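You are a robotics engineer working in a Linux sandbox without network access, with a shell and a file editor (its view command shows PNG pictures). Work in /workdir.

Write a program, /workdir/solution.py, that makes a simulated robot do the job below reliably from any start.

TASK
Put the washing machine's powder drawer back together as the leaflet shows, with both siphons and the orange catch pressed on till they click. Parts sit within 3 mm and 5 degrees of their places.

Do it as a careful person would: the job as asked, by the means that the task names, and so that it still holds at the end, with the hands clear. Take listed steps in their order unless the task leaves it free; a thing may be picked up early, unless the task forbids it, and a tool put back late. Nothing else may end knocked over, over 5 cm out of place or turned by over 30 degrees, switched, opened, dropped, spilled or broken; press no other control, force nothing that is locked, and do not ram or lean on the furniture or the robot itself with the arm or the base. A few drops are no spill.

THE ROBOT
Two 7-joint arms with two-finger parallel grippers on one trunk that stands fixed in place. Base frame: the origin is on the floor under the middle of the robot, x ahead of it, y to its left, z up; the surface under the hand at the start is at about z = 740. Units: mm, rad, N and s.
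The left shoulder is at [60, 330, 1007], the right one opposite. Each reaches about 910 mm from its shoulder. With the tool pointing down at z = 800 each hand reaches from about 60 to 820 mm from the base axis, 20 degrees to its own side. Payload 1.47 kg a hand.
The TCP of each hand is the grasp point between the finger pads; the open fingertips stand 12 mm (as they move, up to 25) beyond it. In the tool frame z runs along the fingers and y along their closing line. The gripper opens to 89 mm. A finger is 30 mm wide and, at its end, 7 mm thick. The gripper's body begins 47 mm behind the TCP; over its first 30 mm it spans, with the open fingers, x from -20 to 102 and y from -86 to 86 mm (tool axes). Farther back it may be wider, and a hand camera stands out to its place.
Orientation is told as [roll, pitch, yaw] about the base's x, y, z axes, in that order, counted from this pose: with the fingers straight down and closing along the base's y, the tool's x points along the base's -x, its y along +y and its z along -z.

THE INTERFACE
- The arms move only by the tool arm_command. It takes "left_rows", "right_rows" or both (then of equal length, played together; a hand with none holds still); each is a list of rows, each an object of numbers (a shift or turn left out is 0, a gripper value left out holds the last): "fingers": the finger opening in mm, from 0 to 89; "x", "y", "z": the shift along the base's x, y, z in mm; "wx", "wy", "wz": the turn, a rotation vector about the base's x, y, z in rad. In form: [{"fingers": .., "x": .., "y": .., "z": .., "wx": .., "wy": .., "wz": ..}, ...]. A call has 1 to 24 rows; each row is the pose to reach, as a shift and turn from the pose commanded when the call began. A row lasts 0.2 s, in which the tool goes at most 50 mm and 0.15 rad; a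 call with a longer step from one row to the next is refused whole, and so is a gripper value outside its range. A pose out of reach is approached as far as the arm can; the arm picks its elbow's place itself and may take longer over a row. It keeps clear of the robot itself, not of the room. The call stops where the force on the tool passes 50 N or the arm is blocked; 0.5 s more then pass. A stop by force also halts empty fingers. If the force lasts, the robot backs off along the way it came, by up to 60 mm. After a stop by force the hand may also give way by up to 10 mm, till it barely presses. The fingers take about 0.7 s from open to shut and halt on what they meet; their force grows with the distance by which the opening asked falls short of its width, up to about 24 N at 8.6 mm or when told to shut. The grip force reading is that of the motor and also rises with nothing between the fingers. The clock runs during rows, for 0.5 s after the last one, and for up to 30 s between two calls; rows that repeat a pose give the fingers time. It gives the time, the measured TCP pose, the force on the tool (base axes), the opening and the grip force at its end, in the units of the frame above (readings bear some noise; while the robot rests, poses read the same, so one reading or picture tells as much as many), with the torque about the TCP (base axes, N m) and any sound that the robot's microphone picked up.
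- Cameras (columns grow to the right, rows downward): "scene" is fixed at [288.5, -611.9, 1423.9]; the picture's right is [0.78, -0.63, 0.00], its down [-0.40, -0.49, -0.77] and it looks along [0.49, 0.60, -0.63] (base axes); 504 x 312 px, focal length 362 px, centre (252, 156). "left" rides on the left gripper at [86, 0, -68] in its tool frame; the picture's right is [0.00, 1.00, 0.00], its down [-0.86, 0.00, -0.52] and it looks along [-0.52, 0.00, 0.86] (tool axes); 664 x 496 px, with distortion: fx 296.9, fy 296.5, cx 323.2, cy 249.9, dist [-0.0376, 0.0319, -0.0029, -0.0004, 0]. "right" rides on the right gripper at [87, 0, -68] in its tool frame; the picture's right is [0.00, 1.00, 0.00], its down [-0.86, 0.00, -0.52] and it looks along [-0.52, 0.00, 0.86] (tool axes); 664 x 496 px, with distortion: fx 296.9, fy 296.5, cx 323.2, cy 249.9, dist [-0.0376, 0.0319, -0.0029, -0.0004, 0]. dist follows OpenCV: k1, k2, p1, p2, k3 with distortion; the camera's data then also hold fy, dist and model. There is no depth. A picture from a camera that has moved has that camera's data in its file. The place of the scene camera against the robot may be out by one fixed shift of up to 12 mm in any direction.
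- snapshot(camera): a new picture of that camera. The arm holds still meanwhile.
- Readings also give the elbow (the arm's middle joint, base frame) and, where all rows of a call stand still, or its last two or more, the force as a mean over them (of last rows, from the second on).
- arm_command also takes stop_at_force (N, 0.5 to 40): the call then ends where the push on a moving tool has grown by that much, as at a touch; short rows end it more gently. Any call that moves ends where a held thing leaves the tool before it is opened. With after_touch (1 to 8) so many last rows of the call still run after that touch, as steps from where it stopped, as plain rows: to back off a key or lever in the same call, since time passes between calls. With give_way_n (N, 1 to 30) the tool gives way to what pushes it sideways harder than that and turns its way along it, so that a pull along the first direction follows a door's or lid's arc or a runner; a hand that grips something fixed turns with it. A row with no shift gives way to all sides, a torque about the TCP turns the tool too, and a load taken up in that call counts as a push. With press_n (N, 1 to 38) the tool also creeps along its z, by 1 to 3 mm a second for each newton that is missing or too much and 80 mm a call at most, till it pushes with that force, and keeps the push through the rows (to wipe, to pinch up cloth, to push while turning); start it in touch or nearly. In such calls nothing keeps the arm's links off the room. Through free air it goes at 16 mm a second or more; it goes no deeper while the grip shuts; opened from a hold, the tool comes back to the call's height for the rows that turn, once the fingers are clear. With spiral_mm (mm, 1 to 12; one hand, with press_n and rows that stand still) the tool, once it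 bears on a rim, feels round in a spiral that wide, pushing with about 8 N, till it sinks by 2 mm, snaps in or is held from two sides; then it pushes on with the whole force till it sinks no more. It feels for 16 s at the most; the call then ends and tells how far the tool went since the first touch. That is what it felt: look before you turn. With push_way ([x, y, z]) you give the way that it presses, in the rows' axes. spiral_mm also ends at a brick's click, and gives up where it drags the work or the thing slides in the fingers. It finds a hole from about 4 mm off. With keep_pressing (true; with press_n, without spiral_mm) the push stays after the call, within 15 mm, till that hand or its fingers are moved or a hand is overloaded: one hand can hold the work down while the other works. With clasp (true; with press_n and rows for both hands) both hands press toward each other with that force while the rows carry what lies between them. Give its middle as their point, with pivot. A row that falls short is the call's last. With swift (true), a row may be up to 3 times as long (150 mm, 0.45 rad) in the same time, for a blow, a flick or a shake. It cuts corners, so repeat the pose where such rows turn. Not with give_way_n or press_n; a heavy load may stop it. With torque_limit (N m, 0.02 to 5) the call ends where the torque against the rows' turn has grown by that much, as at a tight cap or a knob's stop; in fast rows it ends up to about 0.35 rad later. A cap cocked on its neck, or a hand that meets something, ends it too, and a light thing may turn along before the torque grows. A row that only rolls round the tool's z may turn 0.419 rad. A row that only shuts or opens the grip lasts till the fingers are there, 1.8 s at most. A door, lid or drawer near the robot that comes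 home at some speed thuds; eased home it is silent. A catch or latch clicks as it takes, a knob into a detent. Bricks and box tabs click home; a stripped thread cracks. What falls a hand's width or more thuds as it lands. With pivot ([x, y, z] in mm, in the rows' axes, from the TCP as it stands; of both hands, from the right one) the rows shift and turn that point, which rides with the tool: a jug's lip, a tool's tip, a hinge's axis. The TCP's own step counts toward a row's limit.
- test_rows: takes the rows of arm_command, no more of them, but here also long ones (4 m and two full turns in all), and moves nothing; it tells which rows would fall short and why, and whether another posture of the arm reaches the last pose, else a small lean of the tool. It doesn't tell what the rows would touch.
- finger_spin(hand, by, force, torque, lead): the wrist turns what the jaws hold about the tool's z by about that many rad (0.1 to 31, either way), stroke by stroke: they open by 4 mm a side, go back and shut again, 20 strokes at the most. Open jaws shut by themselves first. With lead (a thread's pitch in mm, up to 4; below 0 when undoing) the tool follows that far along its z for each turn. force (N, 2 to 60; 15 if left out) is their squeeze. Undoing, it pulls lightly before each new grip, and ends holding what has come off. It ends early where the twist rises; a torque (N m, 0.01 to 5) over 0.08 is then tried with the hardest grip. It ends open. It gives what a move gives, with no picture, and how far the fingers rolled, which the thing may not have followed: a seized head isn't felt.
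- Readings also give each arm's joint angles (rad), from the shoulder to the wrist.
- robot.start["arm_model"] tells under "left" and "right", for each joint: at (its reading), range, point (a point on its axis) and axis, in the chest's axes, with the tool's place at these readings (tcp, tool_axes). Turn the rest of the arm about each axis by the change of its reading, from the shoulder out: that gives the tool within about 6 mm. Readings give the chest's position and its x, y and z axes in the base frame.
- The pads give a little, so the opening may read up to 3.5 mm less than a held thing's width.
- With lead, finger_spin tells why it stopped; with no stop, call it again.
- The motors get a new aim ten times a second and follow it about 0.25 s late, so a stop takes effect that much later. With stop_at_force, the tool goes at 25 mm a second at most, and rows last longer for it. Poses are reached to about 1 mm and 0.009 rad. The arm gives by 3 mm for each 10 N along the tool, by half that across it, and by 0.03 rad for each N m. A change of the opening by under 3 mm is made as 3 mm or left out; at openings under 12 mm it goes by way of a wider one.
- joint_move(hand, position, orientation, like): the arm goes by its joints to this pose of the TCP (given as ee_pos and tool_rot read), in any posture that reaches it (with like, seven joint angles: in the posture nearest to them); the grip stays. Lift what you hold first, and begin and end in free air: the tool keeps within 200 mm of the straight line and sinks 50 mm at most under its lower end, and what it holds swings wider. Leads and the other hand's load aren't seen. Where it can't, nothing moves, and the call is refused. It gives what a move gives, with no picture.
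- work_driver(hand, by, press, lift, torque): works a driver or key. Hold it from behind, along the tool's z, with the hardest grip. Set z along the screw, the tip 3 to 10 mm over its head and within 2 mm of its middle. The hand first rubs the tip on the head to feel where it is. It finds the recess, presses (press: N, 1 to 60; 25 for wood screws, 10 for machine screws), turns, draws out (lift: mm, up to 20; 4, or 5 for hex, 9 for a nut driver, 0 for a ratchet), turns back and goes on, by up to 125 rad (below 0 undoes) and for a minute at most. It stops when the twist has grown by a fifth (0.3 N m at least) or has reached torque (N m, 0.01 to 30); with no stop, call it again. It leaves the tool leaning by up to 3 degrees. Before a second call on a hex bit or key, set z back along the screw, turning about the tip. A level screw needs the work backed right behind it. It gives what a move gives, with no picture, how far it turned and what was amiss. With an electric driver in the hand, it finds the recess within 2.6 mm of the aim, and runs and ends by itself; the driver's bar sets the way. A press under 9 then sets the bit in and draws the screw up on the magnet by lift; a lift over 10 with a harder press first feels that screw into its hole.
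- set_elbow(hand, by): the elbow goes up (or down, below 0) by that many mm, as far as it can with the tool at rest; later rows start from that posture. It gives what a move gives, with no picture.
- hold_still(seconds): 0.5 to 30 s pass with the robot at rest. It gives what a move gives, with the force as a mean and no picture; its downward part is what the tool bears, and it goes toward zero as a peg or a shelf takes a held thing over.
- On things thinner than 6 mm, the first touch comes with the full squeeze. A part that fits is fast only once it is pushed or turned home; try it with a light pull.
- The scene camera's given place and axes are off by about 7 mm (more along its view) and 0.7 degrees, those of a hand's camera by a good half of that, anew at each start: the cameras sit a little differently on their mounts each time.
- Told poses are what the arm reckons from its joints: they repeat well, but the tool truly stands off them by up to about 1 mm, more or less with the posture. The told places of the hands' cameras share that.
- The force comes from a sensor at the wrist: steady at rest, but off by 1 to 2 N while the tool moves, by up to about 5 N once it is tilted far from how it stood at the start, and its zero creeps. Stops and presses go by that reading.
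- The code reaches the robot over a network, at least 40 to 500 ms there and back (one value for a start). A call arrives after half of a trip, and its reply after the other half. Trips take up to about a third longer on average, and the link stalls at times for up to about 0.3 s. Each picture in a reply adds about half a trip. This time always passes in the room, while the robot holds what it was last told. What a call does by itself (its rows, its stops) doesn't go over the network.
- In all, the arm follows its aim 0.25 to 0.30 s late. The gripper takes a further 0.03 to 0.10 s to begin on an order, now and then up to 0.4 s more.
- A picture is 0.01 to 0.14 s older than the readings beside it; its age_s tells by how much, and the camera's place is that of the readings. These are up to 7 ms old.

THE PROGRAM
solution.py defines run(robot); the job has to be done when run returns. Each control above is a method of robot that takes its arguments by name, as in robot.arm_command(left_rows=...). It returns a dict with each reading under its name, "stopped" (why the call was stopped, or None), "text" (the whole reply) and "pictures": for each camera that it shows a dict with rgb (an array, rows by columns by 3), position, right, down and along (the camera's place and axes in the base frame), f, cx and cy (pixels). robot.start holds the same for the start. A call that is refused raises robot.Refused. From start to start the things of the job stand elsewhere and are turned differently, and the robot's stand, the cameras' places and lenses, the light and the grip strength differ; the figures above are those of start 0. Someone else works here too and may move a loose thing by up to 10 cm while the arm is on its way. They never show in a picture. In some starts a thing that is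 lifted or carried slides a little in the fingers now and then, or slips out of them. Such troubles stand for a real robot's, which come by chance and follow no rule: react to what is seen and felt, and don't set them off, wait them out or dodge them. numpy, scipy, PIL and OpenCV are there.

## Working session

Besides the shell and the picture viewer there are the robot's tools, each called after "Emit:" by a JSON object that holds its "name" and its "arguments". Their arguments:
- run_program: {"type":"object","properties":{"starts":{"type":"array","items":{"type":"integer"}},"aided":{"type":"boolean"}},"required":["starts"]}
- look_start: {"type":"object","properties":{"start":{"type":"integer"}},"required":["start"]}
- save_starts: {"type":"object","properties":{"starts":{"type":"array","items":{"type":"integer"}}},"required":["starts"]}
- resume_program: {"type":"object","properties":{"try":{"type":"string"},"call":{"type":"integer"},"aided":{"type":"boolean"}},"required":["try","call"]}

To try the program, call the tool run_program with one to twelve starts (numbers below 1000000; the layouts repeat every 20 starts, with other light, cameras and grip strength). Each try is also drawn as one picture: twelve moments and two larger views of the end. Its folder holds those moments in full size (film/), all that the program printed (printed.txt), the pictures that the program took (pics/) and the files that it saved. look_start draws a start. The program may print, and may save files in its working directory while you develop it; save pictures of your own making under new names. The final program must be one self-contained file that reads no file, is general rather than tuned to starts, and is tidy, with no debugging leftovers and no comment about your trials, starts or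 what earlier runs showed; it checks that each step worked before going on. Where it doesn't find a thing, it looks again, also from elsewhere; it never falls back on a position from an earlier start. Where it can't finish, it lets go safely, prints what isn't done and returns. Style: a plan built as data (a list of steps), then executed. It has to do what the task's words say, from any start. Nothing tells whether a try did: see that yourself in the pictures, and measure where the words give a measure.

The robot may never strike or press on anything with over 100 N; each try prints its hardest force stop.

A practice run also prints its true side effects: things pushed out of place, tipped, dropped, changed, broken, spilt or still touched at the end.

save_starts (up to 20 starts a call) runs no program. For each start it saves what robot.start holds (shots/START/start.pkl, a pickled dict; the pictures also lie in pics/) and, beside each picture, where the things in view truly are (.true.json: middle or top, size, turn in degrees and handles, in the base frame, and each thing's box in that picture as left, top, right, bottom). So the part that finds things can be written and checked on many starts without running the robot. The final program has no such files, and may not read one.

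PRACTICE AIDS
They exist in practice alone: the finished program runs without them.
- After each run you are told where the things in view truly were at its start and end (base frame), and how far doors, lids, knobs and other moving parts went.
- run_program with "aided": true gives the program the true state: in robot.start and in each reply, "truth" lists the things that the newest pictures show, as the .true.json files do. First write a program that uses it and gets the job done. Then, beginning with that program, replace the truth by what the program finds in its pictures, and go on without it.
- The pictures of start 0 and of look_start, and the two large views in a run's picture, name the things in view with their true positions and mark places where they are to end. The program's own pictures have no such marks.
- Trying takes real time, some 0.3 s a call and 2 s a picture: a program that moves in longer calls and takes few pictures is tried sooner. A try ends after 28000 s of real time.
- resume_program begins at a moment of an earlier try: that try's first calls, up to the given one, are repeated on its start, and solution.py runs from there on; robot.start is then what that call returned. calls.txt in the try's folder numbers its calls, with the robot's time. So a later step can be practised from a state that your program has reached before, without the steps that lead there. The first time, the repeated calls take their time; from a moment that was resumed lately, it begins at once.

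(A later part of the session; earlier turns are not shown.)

Emit:
{"name": "run_program", "arguments": {"starts": [200,201,202,203,204,205,206,207,208,209]}}

```text
start 200: the program ran to its end; ended at 817 s after 359 calls; force stops 0; side effects: none; picture: runs/030_start200/film.png
truly, at the start (base frame, mm): powder drawer middle [674.0, 38.0, 769.0], turned 172.0 degrees; liquid gate middle [768.0, 387.0, 775.0], turned -93.0 degrees; lane divider middle [765.0, 317.0, 775.0], turned -93.0 degrees; dosing insert middle [645.0, -248.0, 776.0], turned -94.0 degrees; softener lid middle [749.0, -266.0, 756.0], turned -94.0 degrees; drawer front middle [691.0, -362.0, 780.0], turned -94.0 degrees; softener siphon middle [762.0, 247.0, 763.0], turned -93.0 degrees; bleach siphon middle [668.0, 381.0, 763.0], turned -93.0 degrees; release catch middle [636.0, 338.0, 751.0], turned 21.0 degrees; blue parts tray middle [720.0, 319.0, 749.0], turned -93.0 degrees; teal parts tray middle [696.0, -297.0, 746.0], turned -94.0 degrees
truly, at the end (base frame, mm): powder drawer middle [553.0, 32.0, 769.0], turned -90.0 degrees; liquid gate middle [521.0, 67.0, 775.0], turned -90.0 degrees; lane divider middle [584.0, 41.0, 775.0], turned -90.0 degrees; dosing insert middle [522.0, -57.0, 776.0], turned -89.0 degrees; softener lid middle [585.0, -30.0, 795.0], turned -90.0 degrees; drawer front middle [554.0, -99.0, 778.0], turned -90.0 degrees; softener siphon middle [585.0, -3.0, 767.0], turned -92.0 degrees; teal parts tray middle [696.0, -297.0, 746.0], turned -94.0 degrees
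The drawer is back together.

start 201: the program ran to its end; ended at 1134 s after 484 calls; force stops 0; side effects: none; picture: runs/030_start201/film.png
truly, at the start (base frame, mm): powder drawer middle [580.0, -81.0, 769.0], turned 17.0 degrees; liquid gate middle [654.0, 336.0, 775.0], turned -84.0 degrees; lane divider middle [661.0, 267.0, 775.0], turned -84.0 degrees; dosing insert middle [540.0, -345.0, 776.0], turned -90.0 degrees; softener lid middle [645.0, -355.0, 756.0], turned -90.0 degrees; drawer front middle [595.0, -455.0, 780.0], turned -90.0 degrees; softener siphon middle [668.0, 197.0, 763.0], turned -84.0 degrees; bleach siphon middle [556.0, 316.0, 763.0], turned -84.0 degrees; release catch middle [538.0, 244.0, 751.0], turned -155.0 degrees; teal parts tray middle [595.0, -390.0, 746.0], turned -90.0 degrees
truly, at the end (base frame, mm): powder drawer middle [507.0, -58.0, 769.0], turned -90.0 degrees; liquid gate middle [476.0, -24.0, 775.0], turned -90.0 degrees; lane divider middle [538.0, -49.0, 775.0], turned -90.0 degrees; dosing insert middle [476.0, -148.0, 776.0], turned -89.0 degrees; softener lid middle [540.0, -121.0, 795.0], turned 90.0 degrees; drawer front middle [508.0, -190.0, 778.0], turned -90.0 degrees; softener siphon middle [539.0, -94.0, 767.0], turned -86.0 degrees; bleach siphon middle [539.0, 6.0, 767.0], turned -90.0 degrees; release catch middle [507.0, 58.0, 797.0], turned 91.0 degrees; teal parts tray middle [595.0, -390.0, 746.0], turned -90.0 degrees; blue parts tray middle [616.0, 264.0, 749.0], turned -83.0 degrees; yellow t-shirt middle [883.0, -505.0, 776.0], its own corners (two of the hem, then the upper outer ends) [[804.0, -510.0, 745.0], [876.0, -502.0, 745.0], [933.0, -604.0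, 745.0], [828.0, -429.0, 745.0]], the middle of its top edge [968.0, -528.0, 749.0], 21% lying open; small washing tub middle [880.0, -515.0, 785.0], turned -90.0 degrees
Trying to fit the dosing insert: the dosing insert slipped out of the right hand
Trying to fit the drawer front: the drawer front slipped out of the right hand
Trying to fit the drawer front: the drawer front slipped out of the left hand
The drawer is back together.

start 202: the program ran to its end; ended at 1004 s after 419 calls; force stops 0; side effects: none; picture: runs/030_start202/film.png
truly, at the start (base frame, mm): powder drawer middle [619.0, -84.0, 769.0], turned -139.0 degrees; liquid gate middle [710.0, 290.0, 775.0], turned -90.0 degrees; lane divider middle [710.0, 220.0, 775.0], turned -90.0 degrees; dosing insert middle [592.0, -365.0, 776.0], turned -95.0 degrees; softener lid middle [695.0, -384.0, 756.0], turned -95.0 degrees; drawer front middle [636.0, -479.0, 780.0], turned -95.0 degrees; softener siphon middle [710.0, 150.0, 763.0], turned -90.0 degrees; bleach siphon middle [610.0, 280.0, 763.0], turned -90.0 degrees; release catch middle [579.0, 211.0, 751.0], turned 47.0 degrees; blue parts tray middle [665.0, 220.0, 749.0], turned -90.0 degrees; teal parts tray middle [642.0, -414.0, 746.0], turned -95.0 degrees
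truly, at the end (base frame, mm): powder drawer middle [555.0, -90.0, 769.0], turned -91.0 degrees; liquid gate middle [525.0, -55.0, 775.0], turned -91.0 degrees; lane divider middle [587.0, -82.0, 775.0], turned -91.0 degrees; dosing insert middle [521.0, -179.0, 776.0], turned -90.0 degrees; softener lid middle [586.0, -154.0, 795.0], turned -91.0 degrees; drawer front middle [553.0, -221.0, 778.0], turned -91.0 degrees; softener siphon middle [586.0, -127.0, 767.0], turned -85.0 degrees; bleach siphon middle [588.0, -27.0, 767.0], turned -96.0 degrees; release catch middle [557.0, 26.0, 797.0], turned 90.0 degrees; teal parts tray middle [642.0, -414.0, 746.0], turned -95.0 degrees; blue parts tray middle [665.0, 221.0, 749.0], turned -90.0 degrees; yellow t-shirt middle [933.0, -505.0, 776.0], its own corners (two of the hem, then the upper outer ends) [[854.0, -510.0, 745.0], [926.0, -502.0, 745.0], [983.0, -604.0, 745.0], [878.0, -429.0, 745.0]], the middle of its top edge [1018.0, -528.0, 749.0], 21% lying open; small washing tub middle [930.0, -515.0, 785.0], turned -90.0 degrees
Trying to fit the softener siphon: the softener siphon slipped out of the left hand
The drawer is back together.

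start 203: the program ran to its end; ended at 1169 s after 483 calls; force stops 0; side effects: none; picture: runs/030_start203/film.png
truly, at the start (base frame, mm): powder drawer middle [648.0, -11.0, 769.0], turned 146.0 degrees; liquid gate middle [696.0, 406.0, 775.0], turned -79.0 degrees; lane divider middle [710.0, 337.0, 775.0], turned -79.0 degrees; dosing insert middle [594.0, -268.0, 776.0], turned -83.0 degrees; softener lid middle [699.0, -266.0, 756.0], turned -83.0 degrees; drawer front middle [661.0, -371.0, 780.0], turned -83.0 degrees; softener siphon middle [723.0, 268.0, 763.0], turned -79.0 degrees; bleach siphon middle [600.0, 377.0, 763.0], turned -79.0 degrees; release catch middle [594.0, 317.0, 751.0], turned -23.0 degrees; blue parts tray middle [666.0, 329.0, 749.0], turned -79.0 degrees; teal parts tray middle [653.0, -307.0, 746.0], turned -83.0 degrees
truly, at the end (base frame, mm): powder drawer middle [564.0, 2.0, 769.0], turned -90.0 degrees; liquid gate middle [532.0, 37.0, 775.0], turned -90.0 degrees; lane divider middle [596.0, 11.0, 775.0], turned -90.0 degrees; dosing insert middle [532.0, -88.0, 776.0], turned -90.0 degrees; softener lid middle [596.0, -60.0, 795.0], turned 90.0 degrees; drawer front middle [563.0, -129.0, 778.0], turned -90.0 degrees; softener siphon middle [595.0, -33.0, 767.0], turned -91.0 degrees; bleach siphon middle [595.0, 67.0, 767.0], turned -103.0 degrees; release catch middle [564.0, 119.0, 797.0], turned 91.0 degrees; teal parts tray middle [653.0, -307.0, 746.0], turned -83.0 degrees; blue parts tray middle [666.0, 328.0, 749.0], turned -79.0 degrees; yellow t-shirt middle [933.0, -406.0, 776.0], its own corners (two of the hem, then the upper outer ends) [[854.0, -410.0, 745.0],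 [926.0, -402.0, 745.0], [982.0, -504.0, 745.0], [878.0, -329.0, 745.0]], the middle of its top edge [1017.0, -429.0, 749.0], 21% lying open; small washing tub middle [930.0, -415.0, 785.0], turned -90.0 degrees
Trying to fit the liquid gate: the liquid gate slipped out of the left hand
Trying to fit the bleach siphon: the bleach siphon has moved
Trying to fit the release catch: the release catch slipped out of the left hand
Trying to fit the release catch: the release catch slipped out of the left hand
The drawer is back together.

start 204: the program ran to its end; ended at 1164 s after 491 calls; force stops 0; side effects: none; picture: runs/030_start204/film.png
truly, at the start (base frame, mm): powder drawer middle [509.0, -16.0, 769.0], turned -40.0 degrees; liquid gate middle [660.0, 340.0, 775.0], turned -90.0 degrees; lane divider middle [660.0, 270.0, 775.0], turned -90.0 degrees; dosing insert middle [540.0, -295.0, 776.0], turned -90.0 degrees; softener lid middle [645.0, -305.0, 756.0], turned -90.0 degrees; drawer front middle [595.0, -405.0, 780.0], turned -90.0 degrees; softener siphon middle [660.0, 200.0, 763.0], turned -90.0 degrees; bleach siphon middle [560.0, 330.0, 763.0], turned -90.0 degrees; release catch middle [560.0, 230.0, 751.0], turned -90.0 degrees; blue parts tray middle [615.0, 270.0, 749.0], turned -90.0 degrees; teal parts tray middle [595.0, -340.0, 746.0], turned -90.0 degrees
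truly, at the end (base frame, mm): powder drawer middle [506.0, -28.0, 769.0], turned -90.0 degrees; liquid gate middle [474.0, 6.0, 775.0], turned -90.0 degrees; lane divider middle [537.0, -19.0, 775.0], turned -90.0 degrees; dosing insert middle [475.0, -118.0, 776.0], turned -90.0 degrees; softener lid middle [538.0, -91.0, 795.0], turned -90.0 degrees; drawer front middle [506.0, -160.0, 778.0], turned -90.0 degrees; softener siphon middle [538.0, -64.0, 767.0], turned -96.0 degrees; bleach siphon middle [538.0, 36.0, 767.0], turned -110.0 degrees; release catch middle [506.0, 88.0, 797.0], turned -90.0 degrees; teal parts tray middle [595.0, -340.0, 746.0], turned -90.0 degrees; blue parts tray middle [615.0, 269.0, 749.0], turned -90.0 degrees; yellow t-shirt middle [883.0, -455.0, 776.0], its own corners (two of the hem, then the upper outer ends) [[804.0, -460.0, 745.0], [876.0, -452.0, 745.0], [933.0, -554.0, 745.0], [828.0, -379.0, 745.0]], the middle of its top edge [967.0, -478.0, 749.0], 21% lying open; small washing tub middle [880.0, -465.0, 785.0], turned -90.0 degrees
Trying to fit the release catch: the release catch slipped out of the left hand
Trying to fit the release catch: the release catch slipped out of the right hand
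Trying to fit the release catch: the release catch slipped out of the right hand
Trying to fit the drawer front: the drawer front slipped out of the right hand
The drawer is back together.

start 205: the program ran to its end; ended at 974 s after 423 calls; force stops 0; side effects: none; picture: runs/030_start205/film.png
truly, at the start (base frame, mm): powder drawer middle [548.0, 52.0, 769.0], turned -35.0 degrees; liquid gate middle [660.0, 440.0, 775.0], turned -90.0 degrees; lane divider middle [660.0, 370.0, 775.0], turned -90.0 degrees; dosing insert middle [541.0, -206.0, 776.0], turned -85.0 degrees; softener lid middle [646.0, -208.0, 756.0], turned -85.0 degrees; drawer front middle [604.0, -311.0, 780.0], turned -85.0 degrees; softener siphon middle [660.0, 300.0, 763.0], turned -90.0 degrees; bleach siphon middle [560.0, 430.0, 763.0], turned -90.0 degrees; release catch middle [562.0, 385.0, 751.0], turned -19.0 degrees; blue parts tray middle [615.0, 370.0, 749.0], turned -90.0 degrees; teal parts tray middle [599.0, -246.0, 746.0], turned -85.0 degrees
truly, at the end (base frame, mm): powder drawer middle [505.0, 63.0, 769.0], turned -89.0 degrees; liquid gate middle [474.0, 97.0, 775.0], turned -90.0 degrees; lane divider middle [536.0, 72.0, 775.0], turned -90.0 degrees; dosing insert middle [474.0, -26.0, 776.0], turned -89.0 degrees; softener lid middle [538.0, 1.0, 795.0], turned -90.0 degrees; drawer front middle [507.0, -68.0, 778.0], turned -89.0 degrees; softener siphon middle [537.0, 27.0, 767.0], turned -105.0 degrees; bleach siphon middle [536.0, 127.0, 767.0], turned -119.0 degrees; release catch middle [504.0, 179.0, 797.0], turned -89.0 degrees; teal parts tray middle [599.0, -247.0, 746.0], turned -85.0 degrees; blue parts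 tray middle [615.0, 370.0, 749.0], turned -90.0 degrees; yellow t-shirt middle [883.0, -356.0, 776.0], its own corners (two of the hem, then the upper outer ends) [[804.0, -360.0, 745.0], [876.0, -352.0, 745.0], [932.0, -454.0, 745.0], [828.0, -279.0, 745.0]], the middle of its top edge [967.0, -379.0, 749.0], 21% lying open; small washing tub middle [880.0, -365.0, 785.0], turned -90.0 degrees
Trying to find the parts on the teal tray: the teal tray has been moved
Trying to find the parts on the teal tray: the teal tray has been moved
The drawer is back together.

start 206: the program ran to its end; ended at 796 s after 359 calls; force stops 0; side effects: none; picture: runs/030_start206/film.png
truly, at the start (base frame, mm): powder drawer middle [557.0, -83.0, 769.0], turned -157.0 degrees; liquid gate middle [663.0, 290.0, 775.0], turned -91.0 degrees; lane divider middle [661.0, 220.0, 775.0], turned -91.0 degrees; dosing insert middle [540.0, -345.0, 776.0], turned -90.0 degrees; softener lid middle [645.0, -355.0, 756.0], turned -90.0 degrees; drawer front middle [595.0, -455.0, 780.0], turned -90.0 degrees; softener siphon middle [660.0, 150.0, 763.0], turned -91.0 degrees; bleach siphon middle [563.0, 282.0, 763.0], turned -91.0 degrees; release catch middle [528.0, 209.0, 751.0], turned 15.0 degrees; teal parts tray middle [595.0, -390.0, 746.0], turned -90.0 degrees
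truly, at the end (base frame, mm): powder drawer middle [504.0, -77.0, 769.0], turned -91.0 degrees; liquid gate middle [474.0, -42.0, 775.0], turned -91.0 degrees; lane divider middle [536.0, -69.0, 775.0], turned -91.0 degrees; dosing insert middle [471.0, -165.0, 776.0], turned -91.0 degrees; softener lid middle [535.0, -141.0, 795.0], turned 89.0 degrees; drawer front middle [502.0, -209.0, 778.0], turned -91.0 degrees; softener siphon middle [535.0, -114.0, 767.0], turned -96.0 degrees; teal parts tray middle [595.0, -390.0, 746.0], turned -90.0 degrees; blue parts tray middle [616.0, 221.0, 749.0], turned -91.0 degrees; yellow t-shirt middle [883.0, -505.0, 776.0], its own corners (two of the hem, then the upper outer ends) [[804.0, -510.0, 745.0], [876.0, -502.0, 745.0], [933.0, -604.0, 745.0], [828.0, -429.0, 745.0]], the middle of its top edge [968.0, -528.0, 749.0], 21% lying open; small washing tub middle [880.0, -515.0, 785.0], turned -90.0 degrees
The drawer is back together.

start 207: the program ran to its end; ended at 857 s after 380 calls; force stops 0; side effects: none; picture: runs/030_start207/film.png
truly, at the start (base frame, mm): powder drawer middle [557.0, -30.0, 769.0], turned 146.0 degrees; liquid gate middle [639.0, 351.0, 775.0], turned -79.0 degrees; lane divider middle [653.0, 282.0, 775.0], turned -79.0 degrees; dosing insert middle [543.0, -286.0, 776.0], turned -95.0 degrees; softener lid middle [646.0, -304.0, 756.0], turned -95.0 degrees; drawer front middle [588.0, -400.0, 780.0], turned -95.0 degrees; softener siphon middle [666.0, 213.0, 763.0], turned -79.0 degrees; bleach siphon middle [543.0, 322.0, 763.0], turned -79.0 degrees; release catch middle [528.0, 264.0, 751.0], turned -166.0 degrees; teal parts tray middle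 [594.0, -335.0, 746.0], turned -95.0 degrees; blue parts tray middle [609.0, 273.0, 749.0], turned -79.0 degrees
truly, at the end (base frame, mm): powder drawer middle [516.0, -48.0, 769.0], turned -90.0 degrees; liquid gate middle [485.0, -14.0, 775.0], turned -90.0 degrees; lane divider middle [548.0, -38.0, 775.0], turned -90.0 degrees; dosing insert middle [485.0, -137.0, 776.0], turned -90.0 degrees; softener lid middle [548.0, -110.0, 795.0], turned -90.0 degrees; drawer front middle [516.0, -180.0, 778.0], turned -90.0 degrees; softener siphon middle [548.0, -84.0, 767.0], turned -86.0 degrees; bleach siphon middle [549.0, 16.0, 767.0], turned -88.0 degrees; release catch middle [517.0, 68.0, 797.0], turned 90.0 degrees; teal parts tray middle [594.0, -335.0, 746.0], turned -95.0 degrees; blue parts tray middle [608.0, 274.0, 749.0], turned -79.0 degrees; yellow t-shirt middle [883.0, -455.0, 776.0], its own corners (two of the hem, then the upper outer ends) [[804.0, -460.0, 745.0], [876.0, -452.0, 745.0], [933.0, -554.0, 745.0], [828.0, -379.0, 745.0]], the middle of its top edge [967.0, -478.0, 749.0], 21% lying open; small washing tub middle [880.0, -465.0, 785.0], turned -90.0 degrees
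Trying to fit the liquid gate: the liquid gate slipped out of the left hand
The drawer is back together.

start 208: the program ran to its end; ended at 520 s after 212 calls; force stops 0; side effects: none; picture: runs/030_start208/film.png
truly, at the start (base frame, mm): powder drawer middle [736.0, -2.0, 769.0], turned 166.0 degrees; liquid gate middle [590.0, -390.0, 775.0], turned 90.0 degrees; lane divider middle [590.0, -320.0, 775.0], turned 90.0 degrees; dosing insert middle [706.0, 268.0, 776.0], turned 94.0 degrees; softener lid middle [600.0, 270.0, 756.0], turned 94.0 degrees; drawer front middle [643.0, 374.0, 780.0], turned 94.0 degrees; softener siphon middle [590.0, -250.0, 763.0], turned 90.0 degrees; bleach siphon middle [690.0, -380.0, 763.0], turned 90.0 degrees; release catch middle [727.0, -355.0, 751.0], turned 171.0 degrees; drawer leaflet middle [391.0, -11.0, 873.0], turned 92.0 degrees; blue parts tray middle [635.0, -320.0, 749.0], turned 90.0 degrees; yellow t-shirt middle [367.0, 406.0, 776.0], its own corners (two of the hem, then the upper outer ends) [[446.0, 410.0, 745.0], [374.0, 402.0, 745.0], [318.0, 504.0, 745.0], [422.0, 329.0, 745.0]], the middle of its top edge [283.0, 429.0, 749.0], 21% lying open
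truly, at the end (base frame, mm): powder drawer middle [670.0, -1.0, 769.0], turned 90.0 degrees; liquid gate middle [590.0, -390.0, 775.0], turned 90.0 degrees; lane divider middle [522.0, -22.0, 742.0], turned -155.0 degrees; dosing insert middle [706.0, 268.0, 776.0], turned 94.0 degrees; softener lid middle [600.0, 270.0, 756.0], turned 94.0 degrees; drawer front middle [643.0, 374.0, 780.0], turned 94.0 degrees; softener siphon middle [590.0, -250.0, 763.0], turned 90.0 degrees; bleach siphon middle [690.0, -380.0, 763.0], turned 90.0 degrees; release catch middle [727.0, -355.0, 751.0], turned 170.0 degrees; blue parts tray middle [635.0, -320.0, 749.0], turned 90.0 degrees; teal parts tray middle [647.0, 309.0, 746.0], turned 94.0 degrees; yellow t-shirt middle [367.0, 406.0, 776.0], its own corners (two of the hem, then the upper outer ends) [[446.0, 410.0, 745.0], [374.0, 402.0, 745.0], [318.0, 504.0, 745.0], [422.0, 329.0, 745.0]], the middle of its top edge [283.0, 429.0, 749.0], 21% lying open; small washing tub middle [370.0, 415.0, 785.0], turned 90.0 degrees
Trying to fit the lane divider: the lane divider slipped out of the right hand
Trying to fit the lane divider: the lane divider cannot be reached
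Trying to fit the lane divider: the lane divider cannot be reached
Trying to fit the lane divider: the lane divider cannot be reached
Trying to fit the lane divider: the lane divider cannot be reached
Trying to fit the lane divider: the powder drawer has been moved
Trying to fit the lane divider: the lane divider cannot be reached
Trying to fit the lane divider: the powder drawer has been moved
Trying to fit the lane divider: the lane divider cannot be reached
Trying to fit the lane divider: the lane divider cannot be reached
Trying to fit the lane divider: the lane divider cannot be reached
Trying to fit the lane divider: the lane divider cannot be reached
Trying to fit the lane divider: the lane divider cannot be reached
Trying to fit the lane divider: the lane divider cannot be reached
Not done: fit the lane divider; fit the liquid gate; fit the softener siphon; fit the bleach siphon; fit the dosing insert; fit the softener lid; fit the release catch; fit the drawer front; check the whole drawer; take the hands clear

start 209: the program ran to its end; ended at 938 s after 359 calls; force stops 0; side effects: none; picture: runs/030_start209/film.png
truly, at the start (base frame, mm): powder drawer middle [568.0, -19.0, 769.0], turned 69.0 degrees; liquid gate middle [655.0, 408.0, 775.0], turned -87.0 degrees; lane divider middle [659.0, 339.0, 775.0], turned -87.0 degrees; dosing insert middle [542.0, -265.0, 776.0], turned -91.0 degrees; softener lid middle [647.0, -277.0, 756.0], turned -91.0 degrees; drawer front middle [595.0, -376.0, 780.0], turned -91.0 degrees; softener siphon middle [663.0, 269.0, 763.0], turned -87.0 degrees; bleach siphon middle [556.0, 393.0, 763.0], turned -87.0 degrees; release catch middle [531.0, 346.0, 751.0], turned 14.0 degrees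; teal parts tray middle [596.0, -311.0, 746.0], turned -91.0 degrees; blue parts tray middle [614.0, 336.0, 749.0], turned -87.0 degrees
truly, at the end (base frame, mm): powder drawer middle [524.0, 20.0, 769.0], turned -90.0 degrees; liquid gate middle [492.0, 54.0, 775.0], turned -90.0 degrees; lane divider middle [556.0, 29.0, 775.0], turned -90.0 degrees; dosing insert middle [493.0, -71.0, 776.0], turned -90.0 degrees; softener lid middle [556.0, -41.0, 795.0], turned -90.0 degrees; drawer front middle [525.0, -112.0, 778.0], turned -90.0 degrees; softener siphon middle [556.0, -16.0, 767.0], turned -94.0 degrees; bleach siphon middle [556.0, 84.0, 767.0], turned -121.0 degrees; release catch middle [524.0, 136.0, 797.0], turned -89.0 degrees; teal parts tray middle [596.0, -311.0, 746.0], turned -91.0 degrees; blue parts tray middle [614.0, 335.0, 749.0], turned -87.0 degrees; yellow t-shirt middle [883.0, -406.0, 776.0], its own corners (two of the hem, then the upper outer ends) [[804.0, -410.0, 745.0], [876.0, -402.0, 745.0], [932.0, -504.0, 745.0], [828.0, -329.0, 745.0]], the middle of its top edge [967.0, -429.0, 749.0], 21% lying open; small washing tub middle [880.0, -415.0, 785.0], turned -90.0 degrees
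The drawer is back together.
```

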